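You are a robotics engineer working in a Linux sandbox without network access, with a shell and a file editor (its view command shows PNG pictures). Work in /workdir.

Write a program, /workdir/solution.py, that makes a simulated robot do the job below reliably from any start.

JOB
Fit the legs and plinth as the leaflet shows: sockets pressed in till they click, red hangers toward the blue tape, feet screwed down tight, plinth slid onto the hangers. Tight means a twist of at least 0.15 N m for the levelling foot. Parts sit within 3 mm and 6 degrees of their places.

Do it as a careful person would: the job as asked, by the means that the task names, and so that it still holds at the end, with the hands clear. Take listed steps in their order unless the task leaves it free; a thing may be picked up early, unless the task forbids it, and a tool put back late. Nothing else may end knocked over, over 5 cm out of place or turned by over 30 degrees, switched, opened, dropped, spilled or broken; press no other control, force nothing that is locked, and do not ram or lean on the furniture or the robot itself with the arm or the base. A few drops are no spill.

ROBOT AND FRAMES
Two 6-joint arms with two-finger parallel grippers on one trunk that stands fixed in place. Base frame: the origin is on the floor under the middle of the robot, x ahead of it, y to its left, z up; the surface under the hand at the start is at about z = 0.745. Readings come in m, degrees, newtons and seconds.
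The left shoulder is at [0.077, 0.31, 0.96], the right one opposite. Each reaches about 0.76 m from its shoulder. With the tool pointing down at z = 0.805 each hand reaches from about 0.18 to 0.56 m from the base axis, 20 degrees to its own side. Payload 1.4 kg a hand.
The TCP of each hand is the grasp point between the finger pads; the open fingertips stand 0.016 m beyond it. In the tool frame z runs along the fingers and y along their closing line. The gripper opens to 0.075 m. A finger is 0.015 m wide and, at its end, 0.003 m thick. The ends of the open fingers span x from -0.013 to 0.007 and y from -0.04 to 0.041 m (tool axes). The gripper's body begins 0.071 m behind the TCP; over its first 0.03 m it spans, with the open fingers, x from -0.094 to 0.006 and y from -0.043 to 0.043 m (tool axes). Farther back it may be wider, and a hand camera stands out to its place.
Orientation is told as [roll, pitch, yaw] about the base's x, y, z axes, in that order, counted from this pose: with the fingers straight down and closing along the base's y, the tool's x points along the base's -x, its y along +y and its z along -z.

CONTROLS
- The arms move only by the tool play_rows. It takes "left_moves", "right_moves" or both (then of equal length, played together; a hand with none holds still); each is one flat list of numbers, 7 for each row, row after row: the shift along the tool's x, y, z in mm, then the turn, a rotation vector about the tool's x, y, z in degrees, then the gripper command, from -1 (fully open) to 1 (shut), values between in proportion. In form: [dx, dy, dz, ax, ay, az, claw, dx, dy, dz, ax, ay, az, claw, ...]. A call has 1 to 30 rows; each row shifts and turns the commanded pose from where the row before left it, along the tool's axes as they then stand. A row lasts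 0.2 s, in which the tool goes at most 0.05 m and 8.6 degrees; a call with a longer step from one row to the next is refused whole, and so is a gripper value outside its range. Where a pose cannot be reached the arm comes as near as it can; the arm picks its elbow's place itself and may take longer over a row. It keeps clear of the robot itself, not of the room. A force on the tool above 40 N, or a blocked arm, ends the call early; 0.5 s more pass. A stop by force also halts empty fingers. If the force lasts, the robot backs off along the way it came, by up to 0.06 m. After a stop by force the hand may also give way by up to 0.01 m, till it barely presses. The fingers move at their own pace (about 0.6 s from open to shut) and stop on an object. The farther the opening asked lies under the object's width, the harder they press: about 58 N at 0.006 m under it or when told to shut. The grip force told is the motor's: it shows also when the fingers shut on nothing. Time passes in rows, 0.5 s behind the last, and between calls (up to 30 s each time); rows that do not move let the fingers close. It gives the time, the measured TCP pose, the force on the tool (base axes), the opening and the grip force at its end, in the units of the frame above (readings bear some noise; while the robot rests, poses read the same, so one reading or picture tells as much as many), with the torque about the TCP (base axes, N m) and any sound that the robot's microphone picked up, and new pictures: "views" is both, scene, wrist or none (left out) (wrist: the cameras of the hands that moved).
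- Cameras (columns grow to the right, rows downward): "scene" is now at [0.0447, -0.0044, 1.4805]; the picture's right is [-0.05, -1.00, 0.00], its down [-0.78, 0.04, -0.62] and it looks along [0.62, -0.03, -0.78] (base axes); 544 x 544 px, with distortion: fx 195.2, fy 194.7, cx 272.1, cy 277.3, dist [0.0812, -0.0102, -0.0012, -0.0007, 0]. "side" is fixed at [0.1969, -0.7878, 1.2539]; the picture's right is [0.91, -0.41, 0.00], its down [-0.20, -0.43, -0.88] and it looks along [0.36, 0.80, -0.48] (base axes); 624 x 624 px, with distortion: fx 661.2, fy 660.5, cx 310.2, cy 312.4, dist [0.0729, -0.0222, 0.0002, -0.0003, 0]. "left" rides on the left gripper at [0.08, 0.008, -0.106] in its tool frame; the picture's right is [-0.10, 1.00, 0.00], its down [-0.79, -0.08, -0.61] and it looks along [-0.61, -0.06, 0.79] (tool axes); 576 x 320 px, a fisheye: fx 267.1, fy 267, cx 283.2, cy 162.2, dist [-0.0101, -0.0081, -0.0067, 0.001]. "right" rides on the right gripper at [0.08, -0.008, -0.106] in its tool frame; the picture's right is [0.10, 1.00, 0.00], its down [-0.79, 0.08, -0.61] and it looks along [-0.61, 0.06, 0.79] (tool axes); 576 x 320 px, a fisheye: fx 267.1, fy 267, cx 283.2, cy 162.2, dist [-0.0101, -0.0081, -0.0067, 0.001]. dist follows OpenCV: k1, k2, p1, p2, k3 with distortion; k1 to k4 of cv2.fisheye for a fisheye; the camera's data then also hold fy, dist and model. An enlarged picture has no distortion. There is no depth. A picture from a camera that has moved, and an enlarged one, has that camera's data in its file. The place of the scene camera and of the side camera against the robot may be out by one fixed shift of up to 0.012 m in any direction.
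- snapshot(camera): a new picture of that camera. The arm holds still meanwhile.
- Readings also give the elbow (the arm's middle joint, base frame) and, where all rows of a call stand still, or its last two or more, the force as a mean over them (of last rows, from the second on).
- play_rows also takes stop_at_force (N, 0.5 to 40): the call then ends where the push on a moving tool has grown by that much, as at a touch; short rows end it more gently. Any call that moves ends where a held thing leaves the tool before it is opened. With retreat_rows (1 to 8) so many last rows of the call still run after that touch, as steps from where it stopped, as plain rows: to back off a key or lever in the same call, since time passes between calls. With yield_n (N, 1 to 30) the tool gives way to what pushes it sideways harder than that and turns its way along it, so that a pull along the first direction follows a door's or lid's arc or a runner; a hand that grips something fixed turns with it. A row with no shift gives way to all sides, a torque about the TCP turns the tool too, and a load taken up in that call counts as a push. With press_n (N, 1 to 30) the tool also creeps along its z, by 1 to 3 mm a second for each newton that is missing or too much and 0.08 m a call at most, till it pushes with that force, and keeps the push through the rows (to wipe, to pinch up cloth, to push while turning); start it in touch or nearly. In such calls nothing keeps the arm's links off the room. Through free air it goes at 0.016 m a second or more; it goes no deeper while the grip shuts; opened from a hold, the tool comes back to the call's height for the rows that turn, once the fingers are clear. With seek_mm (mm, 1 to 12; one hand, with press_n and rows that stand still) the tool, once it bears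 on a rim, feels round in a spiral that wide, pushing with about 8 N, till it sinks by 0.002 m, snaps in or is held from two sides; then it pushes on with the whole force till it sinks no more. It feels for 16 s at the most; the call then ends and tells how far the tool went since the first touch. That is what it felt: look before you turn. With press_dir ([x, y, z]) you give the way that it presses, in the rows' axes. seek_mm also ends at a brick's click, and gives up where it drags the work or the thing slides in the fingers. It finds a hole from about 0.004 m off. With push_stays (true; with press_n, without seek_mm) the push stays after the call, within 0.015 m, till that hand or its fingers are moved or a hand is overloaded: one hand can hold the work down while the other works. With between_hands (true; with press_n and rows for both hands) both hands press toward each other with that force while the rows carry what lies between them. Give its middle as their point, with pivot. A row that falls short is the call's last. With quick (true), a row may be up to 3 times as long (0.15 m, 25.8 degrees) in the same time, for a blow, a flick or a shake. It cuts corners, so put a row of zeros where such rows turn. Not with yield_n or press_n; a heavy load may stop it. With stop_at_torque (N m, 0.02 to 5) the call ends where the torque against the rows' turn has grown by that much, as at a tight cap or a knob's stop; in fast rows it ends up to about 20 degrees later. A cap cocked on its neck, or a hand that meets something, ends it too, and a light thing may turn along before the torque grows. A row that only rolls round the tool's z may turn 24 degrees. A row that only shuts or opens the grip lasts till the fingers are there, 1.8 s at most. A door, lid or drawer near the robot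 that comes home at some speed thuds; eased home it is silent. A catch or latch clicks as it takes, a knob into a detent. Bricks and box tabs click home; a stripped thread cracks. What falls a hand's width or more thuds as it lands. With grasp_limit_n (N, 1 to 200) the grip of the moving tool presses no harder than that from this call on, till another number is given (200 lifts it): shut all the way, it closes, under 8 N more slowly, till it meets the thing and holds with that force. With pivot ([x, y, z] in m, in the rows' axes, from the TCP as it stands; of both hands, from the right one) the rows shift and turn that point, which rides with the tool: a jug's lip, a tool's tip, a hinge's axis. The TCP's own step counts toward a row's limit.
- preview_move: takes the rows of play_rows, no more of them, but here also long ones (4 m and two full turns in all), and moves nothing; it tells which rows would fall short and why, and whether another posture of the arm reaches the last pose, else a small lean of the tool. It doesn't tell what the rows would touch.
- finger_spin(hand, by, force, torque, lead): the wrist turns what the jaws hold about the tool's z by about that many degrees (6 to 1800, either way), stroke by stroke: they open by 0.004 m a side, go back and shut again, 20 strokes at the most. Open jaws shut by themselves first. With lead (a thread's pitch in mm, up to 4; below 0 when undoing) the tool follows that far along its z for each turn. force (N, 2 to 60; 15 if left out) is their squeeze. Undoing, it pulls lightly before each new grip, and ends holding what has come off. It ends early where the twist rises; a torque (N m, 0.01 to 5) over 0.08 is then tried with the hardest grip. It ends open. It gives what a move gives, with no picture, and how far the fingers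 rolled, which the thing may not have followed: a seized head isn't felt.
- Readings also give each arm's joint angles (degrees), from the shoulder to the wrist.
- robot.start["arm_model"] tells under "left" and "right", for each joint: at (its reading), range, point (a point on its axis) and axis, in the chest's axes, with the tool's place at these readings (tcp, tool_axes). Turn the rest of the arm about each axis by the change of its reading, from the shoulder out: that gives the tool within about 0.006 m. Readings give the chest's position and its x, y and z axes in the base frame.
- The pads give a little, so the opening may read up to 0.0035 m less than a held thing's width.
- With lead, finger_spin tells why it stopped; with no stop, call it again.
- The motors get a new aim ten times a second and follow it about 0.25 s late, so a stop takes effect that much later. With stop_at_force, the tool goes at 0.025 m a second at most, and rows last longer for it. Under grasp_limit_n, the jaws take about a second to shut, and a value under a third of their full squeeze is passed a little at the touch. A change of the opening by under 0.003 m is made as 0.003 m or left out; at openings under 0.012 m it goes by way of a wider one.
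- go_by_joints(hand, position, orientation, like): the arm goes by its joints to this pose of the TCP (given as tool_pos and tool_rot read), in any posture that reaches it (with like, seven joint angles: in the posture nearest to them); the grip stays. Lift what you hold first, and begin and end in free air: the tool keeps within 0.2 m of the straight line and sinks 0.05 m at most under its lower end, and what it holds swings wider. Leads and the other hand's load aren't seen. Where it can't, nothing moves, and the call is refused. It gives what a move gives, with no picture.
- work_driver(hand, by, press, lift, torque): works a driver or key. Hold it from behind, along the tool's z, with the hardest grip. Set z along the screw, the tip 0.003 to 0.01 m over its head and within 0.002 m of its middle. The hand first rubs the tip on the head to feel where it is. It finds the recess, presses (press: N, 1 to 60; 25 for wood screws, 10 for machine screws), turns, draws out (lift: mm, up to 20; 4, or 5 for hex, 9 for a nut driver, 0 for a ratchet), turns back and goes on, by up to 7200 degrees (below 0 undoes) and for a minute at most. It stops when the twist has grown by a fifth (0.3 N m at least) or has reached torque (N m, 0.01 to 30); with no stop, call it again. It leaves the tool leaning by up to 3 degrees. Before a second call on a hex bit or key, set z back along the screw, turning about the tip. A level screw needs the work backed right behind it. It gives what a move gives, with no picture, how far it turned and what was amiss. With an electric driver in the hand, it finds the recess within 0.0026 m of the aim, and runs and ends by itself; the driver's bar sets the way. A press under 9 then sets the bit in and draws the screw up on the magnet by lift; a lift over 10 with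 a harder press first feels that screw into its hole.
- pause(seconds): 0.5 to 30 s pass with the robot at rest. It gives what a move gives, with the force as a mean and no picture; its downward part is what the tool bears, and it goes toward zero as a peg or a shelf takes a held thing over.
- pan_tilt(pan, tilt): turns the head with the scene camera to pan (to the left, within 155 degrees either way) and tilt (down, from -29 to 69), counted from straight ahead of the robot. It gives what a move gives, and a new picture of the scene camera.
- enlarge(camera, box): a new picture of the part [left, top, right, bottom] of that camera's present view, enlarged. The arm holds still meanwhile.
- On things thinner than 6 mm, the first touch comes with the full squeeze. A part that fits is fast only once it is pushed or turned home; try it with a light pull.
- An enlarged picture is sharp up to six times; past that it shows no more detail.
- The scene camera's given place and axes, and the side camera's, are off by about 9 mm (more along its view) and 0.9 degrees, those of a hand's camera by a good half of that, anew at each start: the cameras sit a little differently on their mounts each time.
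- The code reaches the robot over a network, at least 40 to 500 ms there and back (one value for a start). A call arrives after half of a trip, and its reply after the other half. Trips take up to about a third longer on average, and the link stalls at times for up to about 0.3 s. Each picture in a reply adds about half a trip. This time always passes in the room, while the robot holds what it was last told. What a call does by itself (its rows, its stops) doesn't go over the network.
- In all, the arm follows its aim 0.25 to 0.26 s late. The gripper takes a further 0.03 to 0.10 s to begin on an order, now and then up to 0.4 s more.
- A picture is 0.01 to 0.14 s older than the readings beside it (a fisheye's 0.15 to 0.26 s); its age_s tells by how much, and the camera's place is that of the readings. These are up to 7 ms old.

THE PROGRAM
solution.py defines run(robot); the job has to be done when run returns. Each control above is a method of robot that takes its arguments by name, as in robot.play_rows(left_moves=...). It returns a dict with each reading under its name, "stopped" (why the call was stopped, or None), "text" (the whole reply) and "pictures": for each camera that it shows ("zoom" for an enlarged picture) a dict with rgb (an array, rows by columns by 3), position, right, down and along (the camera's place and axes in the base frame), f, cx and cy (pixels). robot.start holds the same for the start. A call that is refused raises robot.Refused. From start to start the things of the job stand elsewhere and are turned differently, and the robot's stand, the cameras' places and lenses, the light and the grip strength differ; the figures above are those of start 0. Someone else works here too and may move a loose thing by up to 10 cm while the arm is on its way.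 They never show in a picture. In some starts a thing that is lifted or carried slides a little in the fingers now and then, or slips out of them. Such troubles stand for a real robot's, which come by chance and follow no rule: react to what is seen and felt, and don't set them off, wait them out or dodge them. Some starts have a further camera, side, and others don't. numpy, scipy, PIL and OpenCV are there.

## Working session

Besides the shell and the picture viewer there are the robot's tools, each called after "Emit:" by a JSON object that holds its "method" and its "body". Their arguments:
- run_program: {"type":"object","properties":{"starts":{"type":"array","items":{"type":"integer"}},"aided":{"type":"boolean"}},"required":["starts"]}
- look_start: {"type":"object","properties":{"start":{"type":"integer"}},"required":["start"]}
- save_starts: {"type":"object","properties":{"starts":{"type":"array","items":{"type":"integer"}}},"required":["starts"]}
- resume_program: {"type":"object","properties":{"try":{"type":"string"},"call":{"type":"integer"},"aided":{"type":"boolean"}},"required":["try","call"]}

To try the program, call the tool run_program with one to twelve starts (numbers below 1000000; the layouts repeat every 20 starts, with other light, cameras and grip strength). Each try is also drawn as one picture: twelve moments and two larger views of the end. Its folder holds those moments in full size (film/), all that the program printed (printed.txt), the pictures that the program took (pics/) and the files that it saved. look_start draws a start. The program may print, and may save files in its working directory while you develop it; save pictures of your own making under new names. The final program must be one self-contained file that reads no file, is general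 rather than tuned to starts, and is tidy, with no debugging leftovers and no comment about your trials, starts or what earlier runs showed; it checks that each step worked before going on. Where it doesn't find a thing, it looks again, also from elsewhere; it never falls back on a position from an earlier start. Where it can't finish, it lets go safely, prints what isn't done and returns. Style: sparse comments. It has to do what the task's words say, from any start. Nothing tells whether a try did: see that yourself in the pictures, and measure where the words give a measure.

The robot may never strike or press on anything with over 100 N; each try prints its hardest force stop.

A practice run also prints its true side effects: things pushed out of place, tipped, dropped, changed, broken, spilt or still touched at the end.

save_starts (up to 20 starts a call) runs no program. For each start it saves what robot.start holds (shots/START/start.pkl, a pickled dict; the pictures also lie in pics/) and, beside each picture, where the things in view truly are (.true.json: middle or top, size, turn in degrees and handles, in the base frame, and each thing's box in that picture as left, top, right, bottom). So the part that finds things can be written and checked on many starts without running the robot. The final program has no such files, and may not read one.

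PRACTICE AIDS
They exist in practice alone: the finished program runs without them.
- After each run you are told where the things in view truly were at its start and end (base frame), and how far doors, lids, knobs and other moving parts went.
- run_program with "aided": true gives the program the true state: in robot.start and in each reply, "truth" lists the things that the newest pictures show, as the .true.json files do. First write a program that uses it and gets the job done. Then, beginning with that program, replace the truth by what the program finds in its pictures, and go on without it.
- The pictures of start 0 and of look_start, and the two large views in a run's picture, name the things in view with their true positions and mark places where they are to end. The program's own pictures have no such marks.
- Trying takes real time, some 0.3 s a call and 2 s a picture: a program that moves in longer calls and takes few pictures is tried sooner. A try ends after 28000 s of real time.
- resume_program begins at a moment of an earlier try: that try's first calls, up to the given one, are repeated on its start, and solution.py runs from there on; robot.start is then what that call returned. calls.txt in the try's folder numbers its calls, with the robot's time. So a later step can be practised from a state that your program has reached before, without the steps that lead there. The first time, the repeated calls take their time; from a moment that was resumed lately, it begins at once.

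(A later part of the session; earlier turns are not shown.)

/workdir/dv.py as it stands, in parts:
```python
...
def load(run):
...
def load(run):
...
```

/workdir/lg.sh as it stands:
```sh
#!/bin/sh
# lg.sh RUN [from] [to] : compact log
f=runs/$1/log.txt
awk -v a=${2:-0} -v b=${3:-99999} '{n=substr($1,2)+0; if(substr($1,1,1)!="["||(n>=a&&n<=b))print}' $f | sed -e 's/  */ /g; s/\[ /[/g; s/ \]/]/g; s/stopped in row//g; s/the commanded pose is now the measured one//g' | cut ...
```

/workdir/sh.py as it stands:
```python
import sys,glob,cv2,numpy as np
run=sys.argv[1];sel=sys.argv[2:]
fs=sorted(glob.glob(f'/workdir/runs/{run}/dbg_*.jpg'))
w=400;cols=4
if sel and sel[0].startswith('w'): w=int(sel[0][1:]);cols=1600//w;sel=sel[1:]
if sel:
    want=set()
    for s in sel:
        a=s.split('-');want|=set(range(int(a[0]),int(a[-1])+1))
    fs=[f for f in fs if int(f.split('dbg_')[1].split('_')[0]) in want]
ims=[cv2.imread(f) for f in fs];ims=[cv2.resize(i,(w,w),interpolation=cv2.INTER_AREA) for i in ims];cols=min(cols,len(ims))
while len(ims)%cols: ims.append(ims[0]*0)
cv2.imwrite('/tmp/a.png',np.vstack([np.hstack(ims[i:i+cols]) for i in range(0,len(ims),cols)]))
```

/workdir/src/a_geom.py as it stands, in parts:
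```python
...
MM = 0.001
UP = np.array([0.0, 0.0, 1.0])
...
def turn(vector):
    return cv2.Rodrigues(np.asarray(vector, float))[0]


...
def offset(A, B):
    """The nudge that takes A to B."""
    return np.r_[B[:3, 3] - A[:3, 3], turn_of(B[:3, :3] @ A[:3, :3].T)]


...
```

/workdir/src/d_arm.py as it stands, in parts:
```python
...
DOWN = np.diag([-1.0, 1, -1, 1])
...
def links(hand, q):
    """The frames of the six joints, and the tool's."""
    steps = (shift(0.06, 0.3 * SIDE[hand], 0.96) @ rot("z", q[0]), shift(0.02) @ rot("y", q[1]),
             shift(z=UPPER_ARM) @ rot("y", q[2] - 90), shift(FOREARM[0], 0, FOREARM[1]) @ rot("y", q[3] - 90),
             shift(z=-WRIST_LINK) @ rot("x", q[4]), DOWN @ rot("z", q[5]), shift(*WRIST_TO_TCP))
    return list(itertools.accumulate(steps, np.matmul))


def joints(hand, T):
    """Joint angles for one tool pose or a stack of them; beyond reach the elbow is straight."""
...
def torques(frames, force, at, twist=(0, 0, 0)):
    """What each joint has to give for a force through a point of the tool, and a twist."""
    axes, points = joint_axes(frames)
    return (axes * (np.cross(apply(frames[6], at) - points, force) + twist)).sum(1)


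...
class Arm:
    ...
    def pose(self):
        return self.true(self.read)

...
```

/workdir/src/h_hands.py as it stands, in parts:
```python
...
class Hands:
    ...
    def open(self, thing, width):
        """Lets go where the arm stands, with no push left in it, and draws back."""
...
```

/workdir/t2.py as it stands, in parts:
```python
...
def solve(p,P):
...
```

View /tmp/a.png

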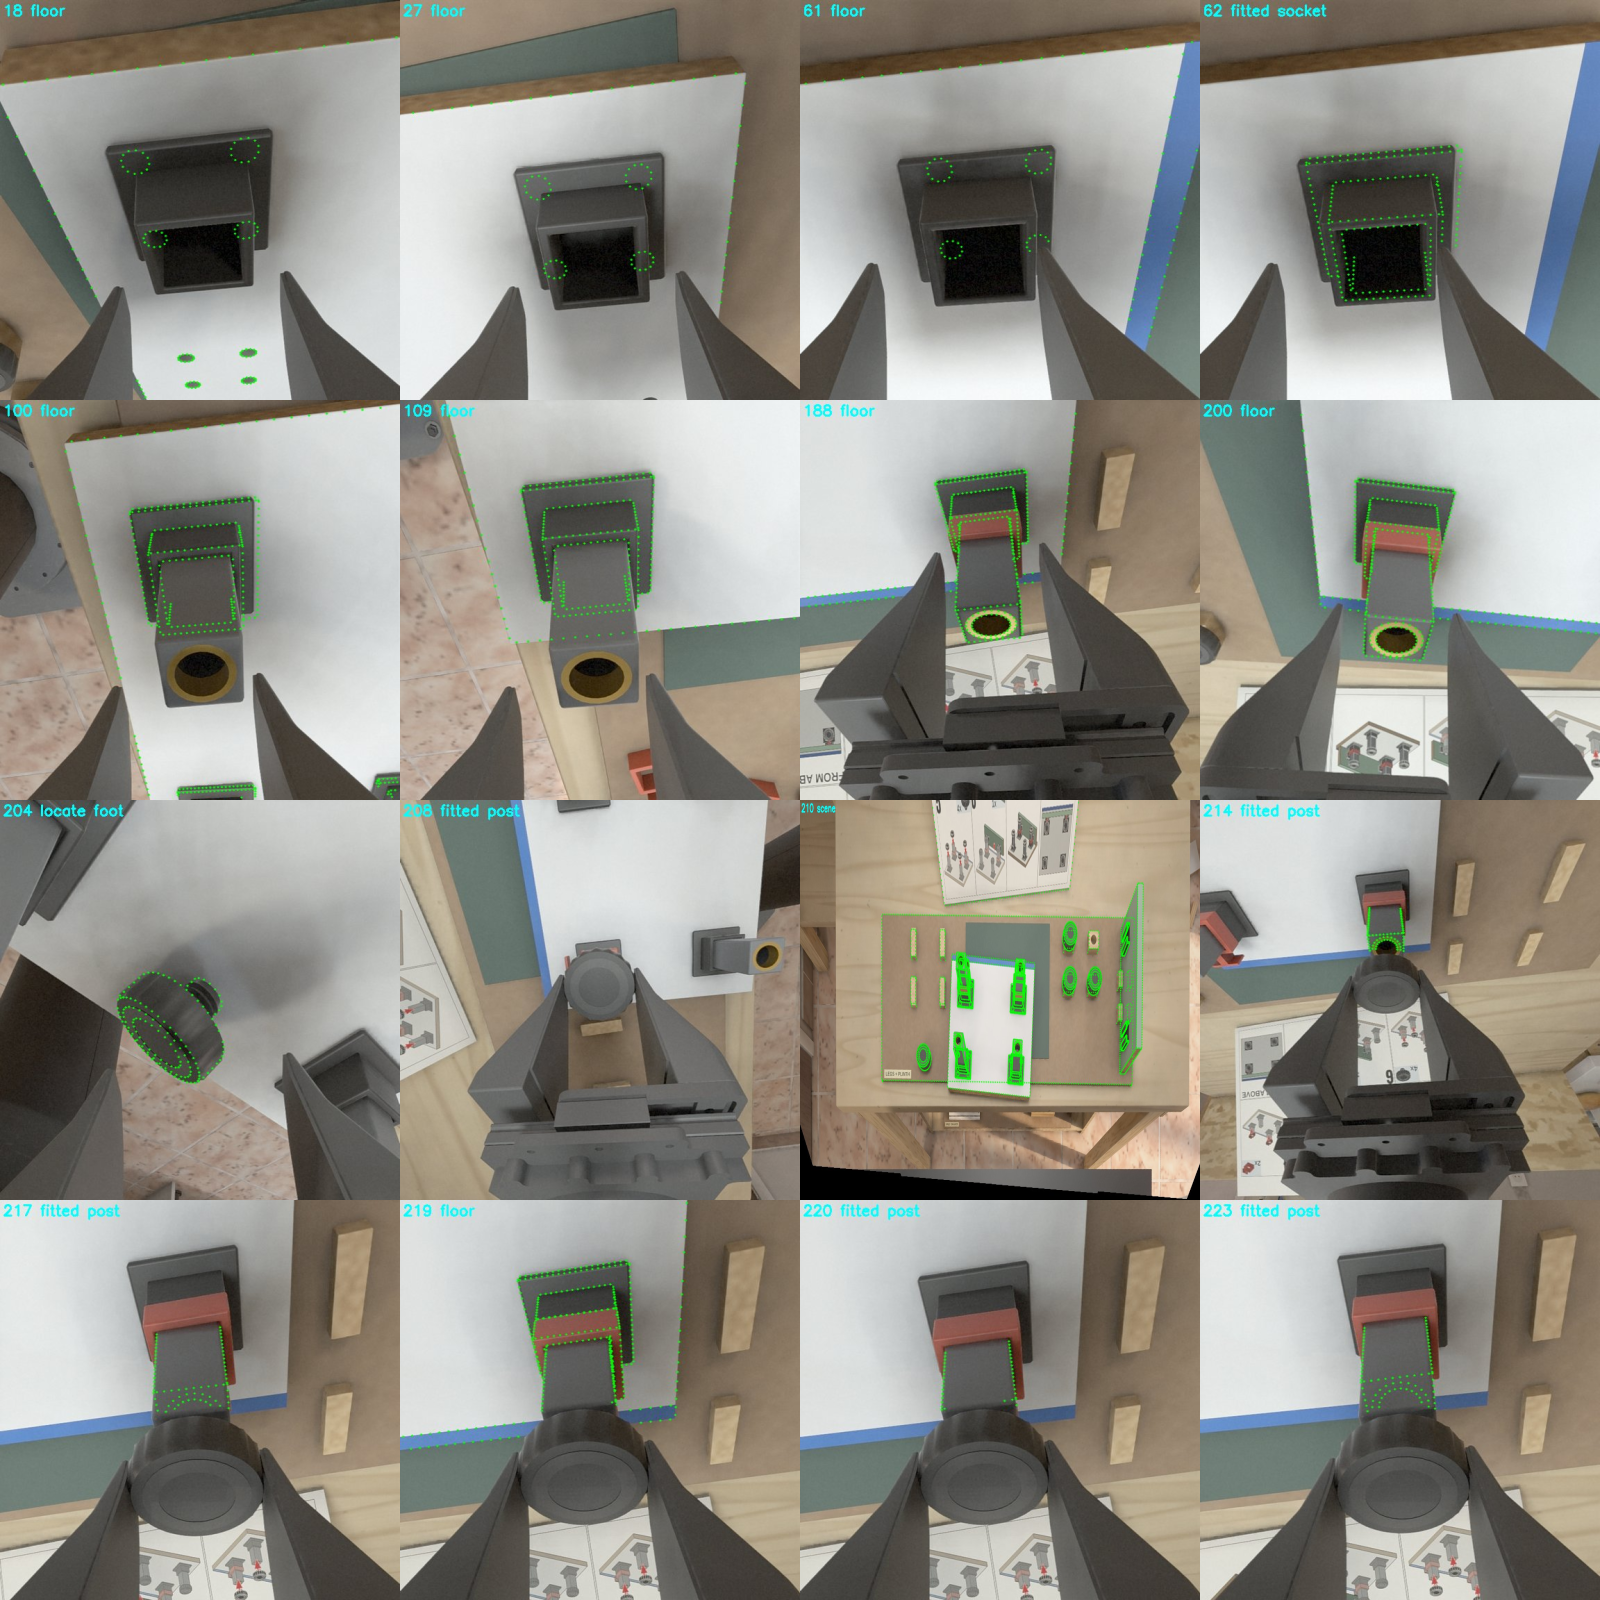

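```bash
cd /workdir; python3 sh.py 014_start0 w533 213 214 215 217 218 223
```

```text
(no output)
```

View /tmp/a.png

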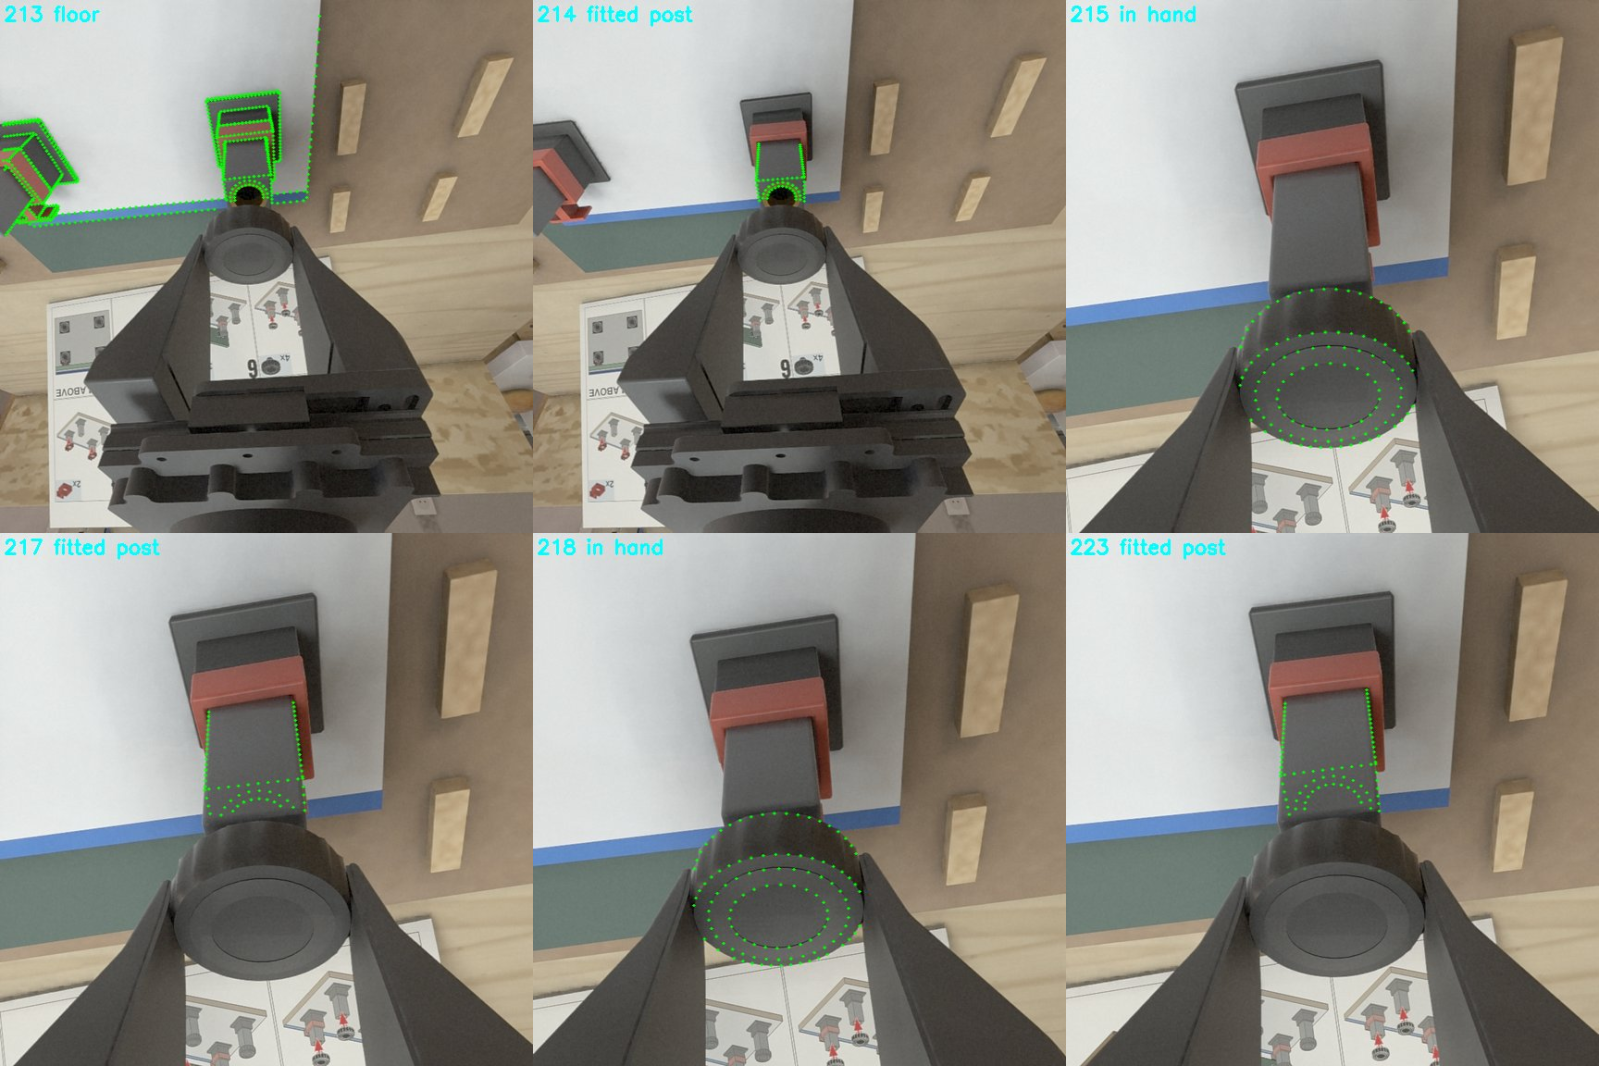

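```bash
cd /workdir; cat > rr.py <<'E'
import pickle,sys,numpy as np
r=pickle.load(open(f'runs/{sys.argv[1]}/rec.pkl','rb'))
for i in range(int(sys.argv[2]),int(sys.argv[3])+1):
    x=r[i];a=x['args']
    if x['call']!='play_rows': print(i,x['call']);continue
    h='left' if 'left_moves' in a else 'right';m=np.reshape(a[h+'_moves'],(-1,7))
    print(i,h[0],len(m),np.round(m[:,:6].sum(0),0),round(m[-1,6],2),{k:v for k,v in a.items() if 'moves' not in k} or '','->',np.round(np.array(x[h+'_tool_pos'])*1000,1),x[h+'_tool_rot'],'F',x[h+'_ft_force'],'T',x[h+'_ft_torque'],'w',x[h+'_width'],x.get('heard') or '',(x['stopped'] or '')[:70])
E
python3 rr.py 014_start0 770 792; ls runs/014_start0/film runs/014_start0/pics | tail -30
```

```text
770 l 3 [0. 0. 0. 0. 0. 0.] 1.0 {'grasp_limit_n': 200} -> [380.7 247.4 785. ] [1.2, -16.0, 0.9] F [0.8, 0.4, -1.5] T [-0.02, 0.01, 0.01] w 0.0417  
771 l 3 [ -2.   2. -23.  -0.   2.   0.] 1.0  -> [373.3 249.6 806.1] [1.7, -13.9, 0.7] F [-0.6, -0.6, -1.1] T [0.0, -0.06, 0.04] w 0.0417  
772 l 12 [-143. -135.  -72.    2.   -1.    5.] 1.0  -> [494.2 108.  906.4] [0.4, -14.4, -4.4] F [2.7, -2.0, 0.9] T [0.01, 0.05, 0.01] w 0.0417  
773 enlarge
774 l 4 [ 7.  1. 17.  0. -1.  2.] 1.0  -> [493.8 109.1 885.8] [0.6, -15.3, -5.8] F [2.3, -1.2, 0.8] T [-0.03, -0.02, 0.0] w 0.0417  
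775 l 1 [ -5.   0. -13.   0.  -2.   0.] 1.0  -> [493.  110.  895.6] [0.5, -16.0, -6.5] F [-2.5, 1.8, -2.3] T [-0.04, -0.05, 0.04] w 0.0417  
776 l 1 [-4. -1. -3. -0. -1. -0.] 1.0  -> [492.4 108.7 900.1] [1.0, -16.4, -6.7] F [6.4, -2.9, 0.4] T [0.0, 0.04, 0.01] w 0.0417  
777 enlarge
778 l 3 [ 9.  3. 17.  7. 11. -2.] 1.0  -> [501.8 116.4 891. ] [-5.0, -9.9, -4.5] F [-3.0, 2.0, -2.3] T [0.09, -0.11, -0.01] w 0.0417  
779 l 2 [ 1.  1.  6.  0. -0.  0.] 1.0  -> [502.1 116.4 890.2] [-5.1, -10.0, -4.6] F [2.6, -1.0, 1.8] T [0.12, -0.09, 0.02] w 0.0417  
780 l 1 [ 6. -7. -3.  1.  1. -0.] 1.0  -> [500.7 115.9 890.2] [-5.3, -10.2, -4.6] F [-2.4, 2.4, 0.5] T [0.21, -0.23, -0.04] w 0.0417  
781 l 1 [ 5. -6. -3.  1.  1. -0.] 1.0  -> [499.8 115.7 889.9] [-5.3, -9.8, -4.5] F [-5.4, 4.4, -1.3] T [0.28, -0.33, 0.0] w 0.0417  
782 l 1 [ 4. -6. -3.  1.  1. -0.] 1.0  -> [499.5 115.2 890.2] [-5.3, -9.6, -4.4] F [-1.5, 3.7, -1.1] T [0.32, -0.34, -0.03] w 0.0417  
783 l 30 [ -1.  17.  22. -10.  -7.   3.] 1.0  -> [491.7 107.8 884.2] [0.4, -15.5, -6.2] F [1.0, -0.5, 6.3] T [0.07, 0.02, 0.04] w 0.0417  
784 l 6 [ 6. -5.  2.  1.  1. -0.] 1.0  -> [491.1 107.2 884. ] [0.1, -15.4, -6.1] F [-0.1, 0.5, 6.9] T [0.09, -0.03, 0.02] w 0.0417  
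785 enlarge
786 l 5 [-18.   5. -23.  -0.  -3.  -0.] 1.0  -> [493.2 109.9 889. ] [0.3, -15.1, -6.0] F [-6.1, 2.3, -2.2] T [-0.01, -0.12, 0.08] w 0.0417  
787 l 1 [-2.  0. -2. -1. -0. -2.] 1.0  -> [493.5 109.1 888.6] [0.4, -15.0, -4.5] F [-2.8, 1.9, -1.7] T [-0.03, -0.06, -0.05] w 0.0417  
788 l 1 [ -3.  -2. -12.   0.  -1.  -0.] 1.0  -> [492.9 107.9 892.7] [0.6, -15.2, -4.1] F [1.3, -0.5, -1.7] T [-0.02, -0.07, -0.03] w 0.0417  
789 l 1 [-2. -1. -8.  0. -1.  0.] 1.0  -> [491.8 107.8 904.3] [0.6, -15.7, -4.2] F [-0.4, 0.8, -1.6] T [0.01, -0.07, -0.03] w 0.0417  
790 enlarge
791 l 5 [ -3.   4. -13.  -1.   2.   0.] 1.0  -> [488.9 110.9 923.3] [1.0, -14.2, -4.3] F [-3.0, 2.2, -2.5] T [0.04, -0.02, -0.01] w 0.0417  
792 l 18 [154.  13.  97.  17.   1. 100.] 1.0  -> [417.5 232.4 856.5] [10.9, -15.4, -108.9] F [-2.7, -0.8, 23.9] T [-0.17, 0.25, 0.0] w 0.0417  
799_zoom.json
799_zoom.png
809_scene.json
809_scene.png
810_zoom.json
810_zoom.png
811_zoom.json
811_zoom.png
812_zoom.json
812_zoom.png
813_zoom.json
813_zoom.png
814_zoom.json
814_zoom.png
815_zoom.json
815_zoom.png
816_zoom.json
816_zoom.png
817_zoom.json
817_zoom.png
820_zoom.json
820_zoom.png
828_zoom.json
828_zoom.png
832_zoom.json
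832_zoom.png
840_zoom.json
840_zoom.png
845_zoom.json
845_zoom.png
```

```bash
cd /workdir; for s in 2 6 15 19; do echo == $s; ./lg.sh 014_start$s 0 48 | grep "fingers\|calibrate" | cut -d' ' -f3- | tr '\n' ';'; echo; done; echo; W=130 ./lg.sh 014_start2 48 | grep "corner\|started\|inspect\|TROUBLE\|DRAG\|snap\|thud\|pop" | head -70
```

```text
== 2
#2 fingers 1.00/131 [0.1 -0.3 6.4 0.2 0.1 -0.2];#3 calibrate 1.00/386 [-1.9 13.3 2. -1. -0. 1.3];#4 calibrate 1.00/315 [-0. 0.3 1.5 -0.1 -0. -0.2];#5 calibrate 0.99/370 [0.7 1.1 -0.3 -0. -0.1 0.3];#6 calibrate 1.00/266 [-1.8 1.1 -0.6 0.1 0.2 -0.2];#7 fingers 0.99/132 [-6.8 5.8 -0.6 0.1 0.1 0.2];#8 calibrate 0.75/385 [-10. 11.4 -8.8 -1.9 1.6 4.1];#9 calibrate 0.99/384 [0.5 0. 2.3 -0.2 0.7 -0.5];#10 calibrate 0.98/386 [1.1 3.5 0.5 -0.3 -0.1 -0.2];#11 calibrate 0.97/322 [-1.5 -0.6 0.9 -0.3 0.4 -0.2];
== 6
#2 fingers 0.98/119 [7.3 -2. -8. 0.1 -0.2 0.1];#3 calibrate 0.31/367 [28.4 -26.5 4. -0.2 0.3 0.5];#4 calibrate 0.46/342 [14.2 -8.6 18.2 -2.9 -1.3 -3.3];#5 calibrate 0.58/372 [5.4 -22.7 20.8 -2.4 -5. -4.6];#6 calibrate 0.52/243 [2.4 -17.1 20.7 -1.3 -3.1 -2.9];#7 fingers 0.99/131 [-6.6 -0.4 -0.2 0.1 -0. -0.1];#8 calibrate 0.99/376 [-6.6 8. 3.5 2.9 0.3 -0.1];#9 calibrate 0.97/370 [3.5 -0.2 0.9 0.2 -0.5 0.1];#10 calibrate 0.93/373 [-0.2 1.5 0.5 -0.2 -0.4 -0.2];#11 calibrate 0.97/309 [-1.1 -0.5 -0.5 -0.1 0.2 0.];
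== 15
#2 fingers 0.95/122 [6.3 -6.3 -4.4 -0. -0. -0.];#3 calibrate 0.62/370 [-1.4 12.2 -0.9 3. -0.3 -0.8];#4 calibrate 0.98/390 [4.8 11.5 -3.2 1.5 1. -0.8];#5 calibrate 0.99/390 [0.7 -2.8 0.1 0. -0.3 0.4];#6 calibrate 0.99/284 [-0.4 1.8 0.7 0.3 0.1 -0.3];#7 fingers 1.00/133 [-7.6 -1. 2. 0. -0.1 0.4];#8 calibrate 0.50/365 [-2.8 -8.3 5. 0.5 -0.6 3.5];#9 calibrate 1.00/393 [2.7 -11.8 -8.2 -1.4 3.3 0.5];#10 calibrate 1.00/375 [-0.5 1.8 -0.4 -0.2 0.1 -0.2];#11 calibrate 1.00/333 [-0.6 -2.3 -0. -0.4 0.2 0.1];
== 19
#2 fingers 1.00/132 [-5.8 0.3 1.1 0. -0.2 -0.2];#3 calibrate 0.45/381 [3. -14.6 10.6 -0.3 -1.1 1.4];#4 calibrate 0.98/355 [4. -8.8 8.6 -0.6 -4.1 -0.5];#5 calibrate 0.97/380 [-0.4 -3. 1.2 -0.2 -0.5 0.4];#6 calibrate 0.99/321 [-0.6 0.7 0.2 0. 0.1 0.];#7 fingers 0.97/117 [4.6 -2.4 -12.6 -0.1 0. 0.4];#8 calibrate 1.00/379 [-6.5 3.8 -2.6 1.9 1.4 -2.1];#9 calibrate 1.00/361 [3. -0.7 0.9 0.2 -0.4 -0.];#10 calibrate 0.91/368 [-0.8 2.1 0.5 0.2 -0.2 0.1];#11 calibrate 0.99/314 [-0.5 -1.1 -0.3 -0.3 0. 0.];

[86 148] corner [0.72 0.7 0.] [0.07 0.39 0.38 0.06] depth 5.05 [0.8 0.46 4.95 0.03 -0.41 0.09]
[87 148] started? -1.22 -0.13 5.55
[89 152] ! play_rows snap None
[89 152] press 22 [-0.81 1.24 -2.5 -0.29 0.21 0.41] [1.52 0.89 21.32] None snap
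[94 158] inspect socket [2.28 -0.77 5. 0.04 -0.53 0.04] True
[109 180] inspect socket [0.84 0.2 -0.38 -0.08 0.84 -0.03] False
[132 222] corner [-0.72 -0.7 0.] [0.38 0.06 0.83 0.39] depth 4.34 [-0.64 -0.58 5.66 -0.26 -0.12 0.31]
[133 222] started? 1.0 -0.64 5.21
[135 226] ! play_rows snap None
[135 226] press 22 [-3.04 -1.12 -3.09 -0.05 1.03 -0.27] [0.67 -1.7 21.2] None snap
[140 232] inspect socket [1.05 -0.23 2.02 -0.14 -0.77 0.23] True
[177 293] DRAG right [-80. -40. 0. 0. 0. 0.]
[243 397] corner [0.7 -0.72 0.] [0.39 0.37 0.07 0.59] depth 5.4 [1.38 -1.54 4.6 -0.1 -0.45 -0.09]
[244 397] started? 0.03 1.41 5.36
[246 401] ! play_rows snap None
[246 401] press 22 [0.24 -1.67 -2.83 -0.03 0.35 0.11] [-1.5 -1.43 21.6] None snap
[251 408] inspect socket [2.65 -0.34 -2.16 -0.34 0.3 -0.1] True
[275 448] corner [0.72 0.7 0.] [2.41 2.42 2.37 1.22] depth 1.72 [5.05 5.14 8.3 0.62 -0.79 -0.09]
[276 448] started? -6.11 6.73 -0.93
[288 468] corner [0.7 -0.71 0.] [2.44 2.45 2.1 1.25] depth 1.5 [4.96 -8.16 8.53 -1.42 -1.31 -0.89]
[289 468] started? 10.97 4.78 -0.51
[301 487] corner [-0.7 0.71 -0.] [2.39 2.41 2.19 1.22] depth 2.47 [-4.45 3.64 7.52 0.7 0.59 -0.93]
[302 487] started? -3.67 -3.48 0.62
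[314 505] corner [-0.7 0.71 -0.] [2.43 2.43 2. 1.24] depth 1.59 [-4.88 3.42 8.4 0.77 0.69 -0.89]
[315 505] started? -3.68 -3.81 0.56
[325 522] corner [0.71 0.7 0.] [2.43 2.42 1.91 1.25] depth 1.45 [3.12 6.1 8.55 0.55 -0.33 -0.33]
[326 522] started? -7.77 5.02 0.55
[327 524] TROUBLE the socket does not go in
[368 584] corner [0.71 0.7 0.] [1.84 1.85 5.27 0.89] depth 5.1 [-0.54 -0.65 4.9 0.11 -0.3 -0.28]
[369 584] started? 0.22 2.01 4.15
[371 588] ! play_rows snap None
[371 588] press 22 [-4. 1.92 -6.87 0.87 -0.17 -0.36] [0.54 0.56 20.11] None snap
[376 595] inspect socket [1.62 -0. -0.52 0.49 0.53 0.48] True
[401 639] corner [0.7 -0.71 -0.01] [2.03 2.07 1.42 inf] depth 20.06 [-2.73 -1.12 1.82 -0.13 0.86 -0.48]
[406 645] inspect post [-1.53 -0.36 1.53 -0.03 -0.23 1.46] False
[419 662] inspect post [-1.53 -0.35 1.61 -0.09 -0.22 1.32] False
[432 678] inspect post [-1.46 -0.29 1.57 -0.01 -0.07 0.7] False
[444 693] inspect post [-1.4 -0.21 1.16 -0.01 -0.13 0.65] False
[489 784] corner [-0.71 -0.7 0.] [0.23 0.21 2.59 inf] depth 18.78 [-3.95 -1.61 3.15 -0.69 0.9 -0.38]
[494 791] inspect post [-0.07 1.38 1.3 0.14 0.04 1.17] False
[520 840] corner [-0.72 -0.69 -0.] [0.57 0.14 2.2 0.51] depth 17.93 [-2.95 0.57 3.94 0.29 0.56 -0.59]
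[525 847] inspect post [-0.18 1.3 0.27 0.02 -0.06 -0.57] False
[567 924] corner [0.71 0.7 0.04] [0.22 0.3 0.21 0.13] depth 15.78 [-0.93 -1.86 6.05 -0.36 0.22 -0.99]
[572 931] inspect post [-1.69 -0.41 2.16 0.17 -1.06 0.24] False
[584 947] inspect post [-1.92 -0.02 2.79 0.4 -1.18 2.01] False
[597 964] inspect post [-1.71 -0.34 2.99 1.19 -1.02 0.9] False
[609 980] inspect post [-1.82 -0.17 2.57 0.6 -0.92 0.95] False
[621 996] inspect post [-1.52 -0.32 3.06 1.18 -1.13 0.93] False
[634 1013] inspect post [-1.74 -0.1 3.07 1.28 -1.02 0.74] False
[646 1029] inspect post [-1.93 -0.35 2.1 0.39 -1. 1.18] False
[659 1046] inspect post [-1.68 -0.05 2.88 0.86 -0.92 0.73] False
[672 1063] inspect post [-1.81 -0.17 2.21 0.37 -1.01 0.62] False
[685 1080] inspect post [-1.79 -0. 1.89 0.31 -1.1 0.7] False
[698 1097] inspect post [-1.87 -0.24 2.43 0.28 -1.03 1.57] False
[711 1113] inspect post [-1.97 -0.11 2.75 0.3 -1.09 2.25] False
[723 1129] inspect post [-1.8 -0.3 2.01 0.14 -0.92 0.8] False
[735 1146] inspect post [-2.03 -0.54 2.58 0.24 -0.7 0.82] False
[748 1162] inspect post [-1.89 -0.43 2.89 0.97 -0.77 0.57] False
[760 1179] inspect post [-1.71 -0.14 1.69 0.12 -0.83 0.38] False
[772 1195] inspect post [-2.21 -0.07 2.26 0.26 -0.95 1.84] False
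[785 1212] inspect post [-1.51 -0. 1.89 0.35 -0.94 0.74] False
[798 1229] inspect post [-1.99 -0.05 2.45 0.23 -0.92 1.87] False
[810 1244] inspect post [-1.07 -0.39 2.4 0.67 -1.2 0.79] False
[823 1261] inspect post [-1.88 -0.29 1.75 0.12 -0.7 0.66] False
[836 1278] inspect post [-2.01 0.05 3.02 0.53 -0.83 2.02] False
[848 1294] inspect post [-2.33 0.12 3.13 0.51 -0.63 2.02] False
[861 1311] inspect post [-1.65 -0.28 1.82 0.24 -0.63 0.56] False
[873 1327] inspect post [-1.57 -0.12 2.4 0.47 -0.74 1.36] False
[886 1344] inspect post [-2.35 -0.14 2.86 0.27 -0.57 2.56] False
[898 1360] inspect post [-1.77 -0.12 2.32 0.4 -0.69 1.92] False
```

```bash
cd /workdir; cat dv.py | head -40; cat > t23.py <<'E'
import pickle,sys,numpy as np
exec(open('src/a_geom.py').read());exec(open('src/b_shapes.py').read());exec(open('src/c_vision.py').read());exec(open('src/d_arm.py').read())
np.set_printoptions(precision=2,suppress=True,linewidth=200)
def rd(x,h): return pose(Rotation.from_euler('xyz',x[h+'_tool_rot'],degrees=True).as_matrix(),x[h+'_tool_pos'])@DOWN
def table(run):
    r=pickle.load(open(f'runs/{run}/rec.pkl','rb'));out={'left':[],'right':[]};O={h:rd(r[0],h) for h in out};R=dict(O)
    for i,x in enumerate(r):
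        if x['call']!='play_rows': continue
        h='left' if 'left_moves' in x['args'] else 'right';m=np.reshape(x['args'][h+'_moves'],(-1,7));path=[O[h]]
        for row in m: O[h]=O[h]@pose(turn(np.radians(row[3:6])),row[:3]*MM);path.append(O[h])
        new=rd(x,h)
        if x['stopped'] or 'out of reach' in x['text']: O[h]=new
        else: out[h].append(dict(i=i,qo=joints(h,O[h]),q=joints(h,new),q0=joints(h,R[h]),path=joints(h,np.array(path)),w=x[h+'_width'],g=x[h+'_grip_force'],F=np.array(x[h+'_ft_force']),miss=offset(O[h],new),z=new[2,3]))
        R[h]=new
    return out
if __name__=='__main__':
  for run in sys.argv[1:]:
    t=table(run)
    for h in t:
        rows=[d for d in t[h] if d['z']>0.89 and np.abs(d['F']).max()<9]
        print(run,h,len(rows),'miss z mean/sd',np.mean([d['miss'][2] for d in rows])*1e3,np.std([d['miss'][:3] for d in rows],0)*1e3)
        for j in range(6):
            A=[];b=[]
            for d in rows:
                p=d['path'][:,j];k=len(p)-1
                dq=p[-1]-p[max(0,k-2)]
                if abs(dq)<(1.5 if j<3 else 3): continue
                lev=torques(links(h,d['q']),UP,(-0.04,0,-0.11))[j]
                A.append([np.sign(dq),lev,lev*(d['g']>20),1]);b.append(d['q'][j]-d['qo'][j])
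            if len(b)<8: continue
            A=np.array(A);b=np.array(b);x=np.linalg.solve(A.T@A+np.diag([0,1e-4,1e-4,.5]),A.T@b)
            print('   j',j,len(b),'fric,lever,load,const',x,'res',np.round(np.std(b-A@x),2),'mean lever',np.round(A[:,1].mean(),2))
E
python3 t23.py 014_start0 014_start2
```

```text
import pickle, glob, json, os, sys, time
for _f in sorted(glob.glob('/workdir/src/*.py')): exec(compile(open(_f).read(),_f,'exec'))
np.set_printoptions(precision=4,suppress=True,linewidth=200)
def load(run):
    rec=pickle.load(open(f'/workdir/runs/{run}/rec.pkl','rb'))
    fs=sorted([f for f in glob.glob(f'/workdir/runs/{run}/pics/*.png') if not os.path.basename(f).startswith('000_')],key=lambda f:int(os.path.basename(f).split('_')[0]))
    i=0
    for r in rec:
        for c,p in r.get('pictures',{}).items():
            while not fs[i].endswith('_'+c+'.png'): i+=1
            p['rgb']=cv2.imread(fs[i])[:,:,::-1].copy();p['file']=fs[i];i+=1
    return rec
def loadpic(f):
    p=json.load(open(f[:-4]+'.json'));p={k:(np.array(v) if isinstance(v,list) else v) for k,v in p.items()};p['rgb']=cv2.imread(f)[:,:,::-1].copy();return p
def draw(view,items,scale=1,gamma=.6,blockers=()):
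    im=(255*np.clip(view.rgb/255.,0,1)**gamma).astype(np.uint8)[:,:,::-1].copy()
    im=cv2.resize(im,None,fx=scale,fy=scale,interpolation=cv2.INTER_CUBIC)
    for sh,T in items:
        P,u,n=seen_edges(sh,T,view,blockers)
        for q in (u+.5)*scale-.5: cv2.circle(im,(int(round(q[0]*8)),int(round(q[1]*8))),8,(0,255,0),-1,cv2.LINE_AA,3)
    return im
def sheet(ims,f,cols=3,w=None):
    if w: ims=[cv2.resize(i,(w,int(i.shape[0]*w/i.shape[1])),interpolation=cv2.INTER_AREA) for i in ims]
    H=max(i.shape[0] for i in ims);W=max(i.shape[1] for i in ims)
    ims=[np.pad(i,((0,H-i.shape[0]),(0,W-i.shape[1]),(0,0))) for i in ims]
    while len(ims)%cols: ims.append(ims[0]*0)
    cv2.imwrite(f,np.vstack([np.hstack(ims[i:i+cols]) for i in range(0,len(ims),cols)]))
def fit_dims(maker,dims,obs,prior,rounds=(6,4,3,3,2,2,2),fixed={}):
    """obs: list of [view,T,blockers]; refines dims (dict) and poses"""
    names=list(dims);x=np.array([dims[n] for n in names],float);x0=x.copy();anch=[o[1] for o in obs]
    for reach in rounds:
        sh=maker(**dict(zip(names,x)),**fixed);alt=[maker(**dict(zip(names,x+d*.02)),**fixed) for d in np.eye(len(x))]
        n=len(x)+6*len(obs);H=np.zeros((n,n));b=np.zeros(n);H[:len(x),:len(x)]=np.eye(len(x))*.3;b[:len(x)]=(x0-x)*.3;sup=[]
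        for k,(v,T,bl) in enumerate(obs):
            P,u,nr=seen_edges(sh,T,v,bl);gap,cl=find_edges(v,u,nr,reach);W=apply(T,P);C=apply(inv(v.T),W)
            g=np.c_[nr,-(nr*C[:,:2]).sum(1)/C[:,2]]*v.f/C[:,2:]@v.T[:3,:3].T
            J=np.zeros((len(P),n));i=len(x)+6*k;J[:,i:i+6]=np.c_[g,np.cross(W-T[:3,3],g)]
            for j,a in enumerate(alt):
                P2,u2,n2=seen_edges(a,T,v,bl);D=np.linalg.norm(P[:,None]-P2[None],axis=2);m=D.argmin(1)
                J[:,j]=((u2[m]-u)*nr).sum(1)/.02*(D.min(1)<6e-5)
014_start0 left 34 miss z mean/sd -5.217029602947117 [4.79 4.15 7.16]
   j 0 21 fric,lever,load,const [-0.32  0.    0.   -0.14] res 0.55 mean lever 0.0
   j 1 21 fric,lever,load,const [-0.66 -1.77 -1.83  0.2 ] res 0.75 mean lever -0.28
   j 2 24 fric,lever,load,const [-0.16  2.47 -2.25  0.1 ] res 0.6 mean lever -0.26
014_start0 right 24 miss z mean/sd 1.8710367524033638 [2.91 1.28 1.13]
   j 0 16 fric,lever,load,const [-0.44  0.    0.    0.16] res 0.44 mean lever 0.0
   j 1 17 fric,lever,load,const [-0.4   1.12 -2.89  0.55] res 0.67 mean lever -0.29
   j 2 19 fric,lever,load,const [-0.39  1.61  7.73 -0.06] res 0.86 mean lever -0.26
   j 5 8 fric,lever,load,const [-0.28 -1.27 -0.08 -0.09] res 0.46 mean lever -0.0
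014_start2 left 29 miss z mean/sd -0.06676841118568377 [1.3  0.75 0.94]
   j 0 27 fric,lever,load,const [0.05 0.   0.   0.15] res 0.32 mean lever 0.0
   j 1 26 fric,lever,load,const [ 0.07  0.32  2.16 -0.27] res 0.29 mean lever -0.24
   j 2 27 fric,lever,load,const [-0.14 -1.74 -3.43 -0.05] res 0.23 mean lever -0.26
   j 5 8 fric,lever,load,const [-0.22 -2.84 -0.84  0.04] res 0.37 mean lever 0.0
014_start2 right 21 miss z mean/sd -0.3424113354402551 [1.21 0.88 1.97]
   j 0 19 fric,lever,load,const [-0.07  0.    0.    0.29] res 0.19 mean lever 0.0
   j 1 20 fric,lever,load,const [-0.62  0.44  0.    0.09] res 0.19 mean lever -0.23
   j 2 21 fric,lever,load,const [-0.14 -0.12  0.   -0.02] res 0.2 mean lever -0.26
```

```bash
cd /workdir; python3 sh.py 014_start6 w400 2-6 7 8 13; cp /tmp/a.png /tmp/b.png; python3 sh.py 014_start3 w400 7-10; python3 -c "
import cv2,numpy as np
cv2.imwrite('/tmp/a.png',np.vstack([cv2.imread('/tmp/b.png'),cv2.imread('/tmp/a.png')]))"
```

```text
(no output)
```

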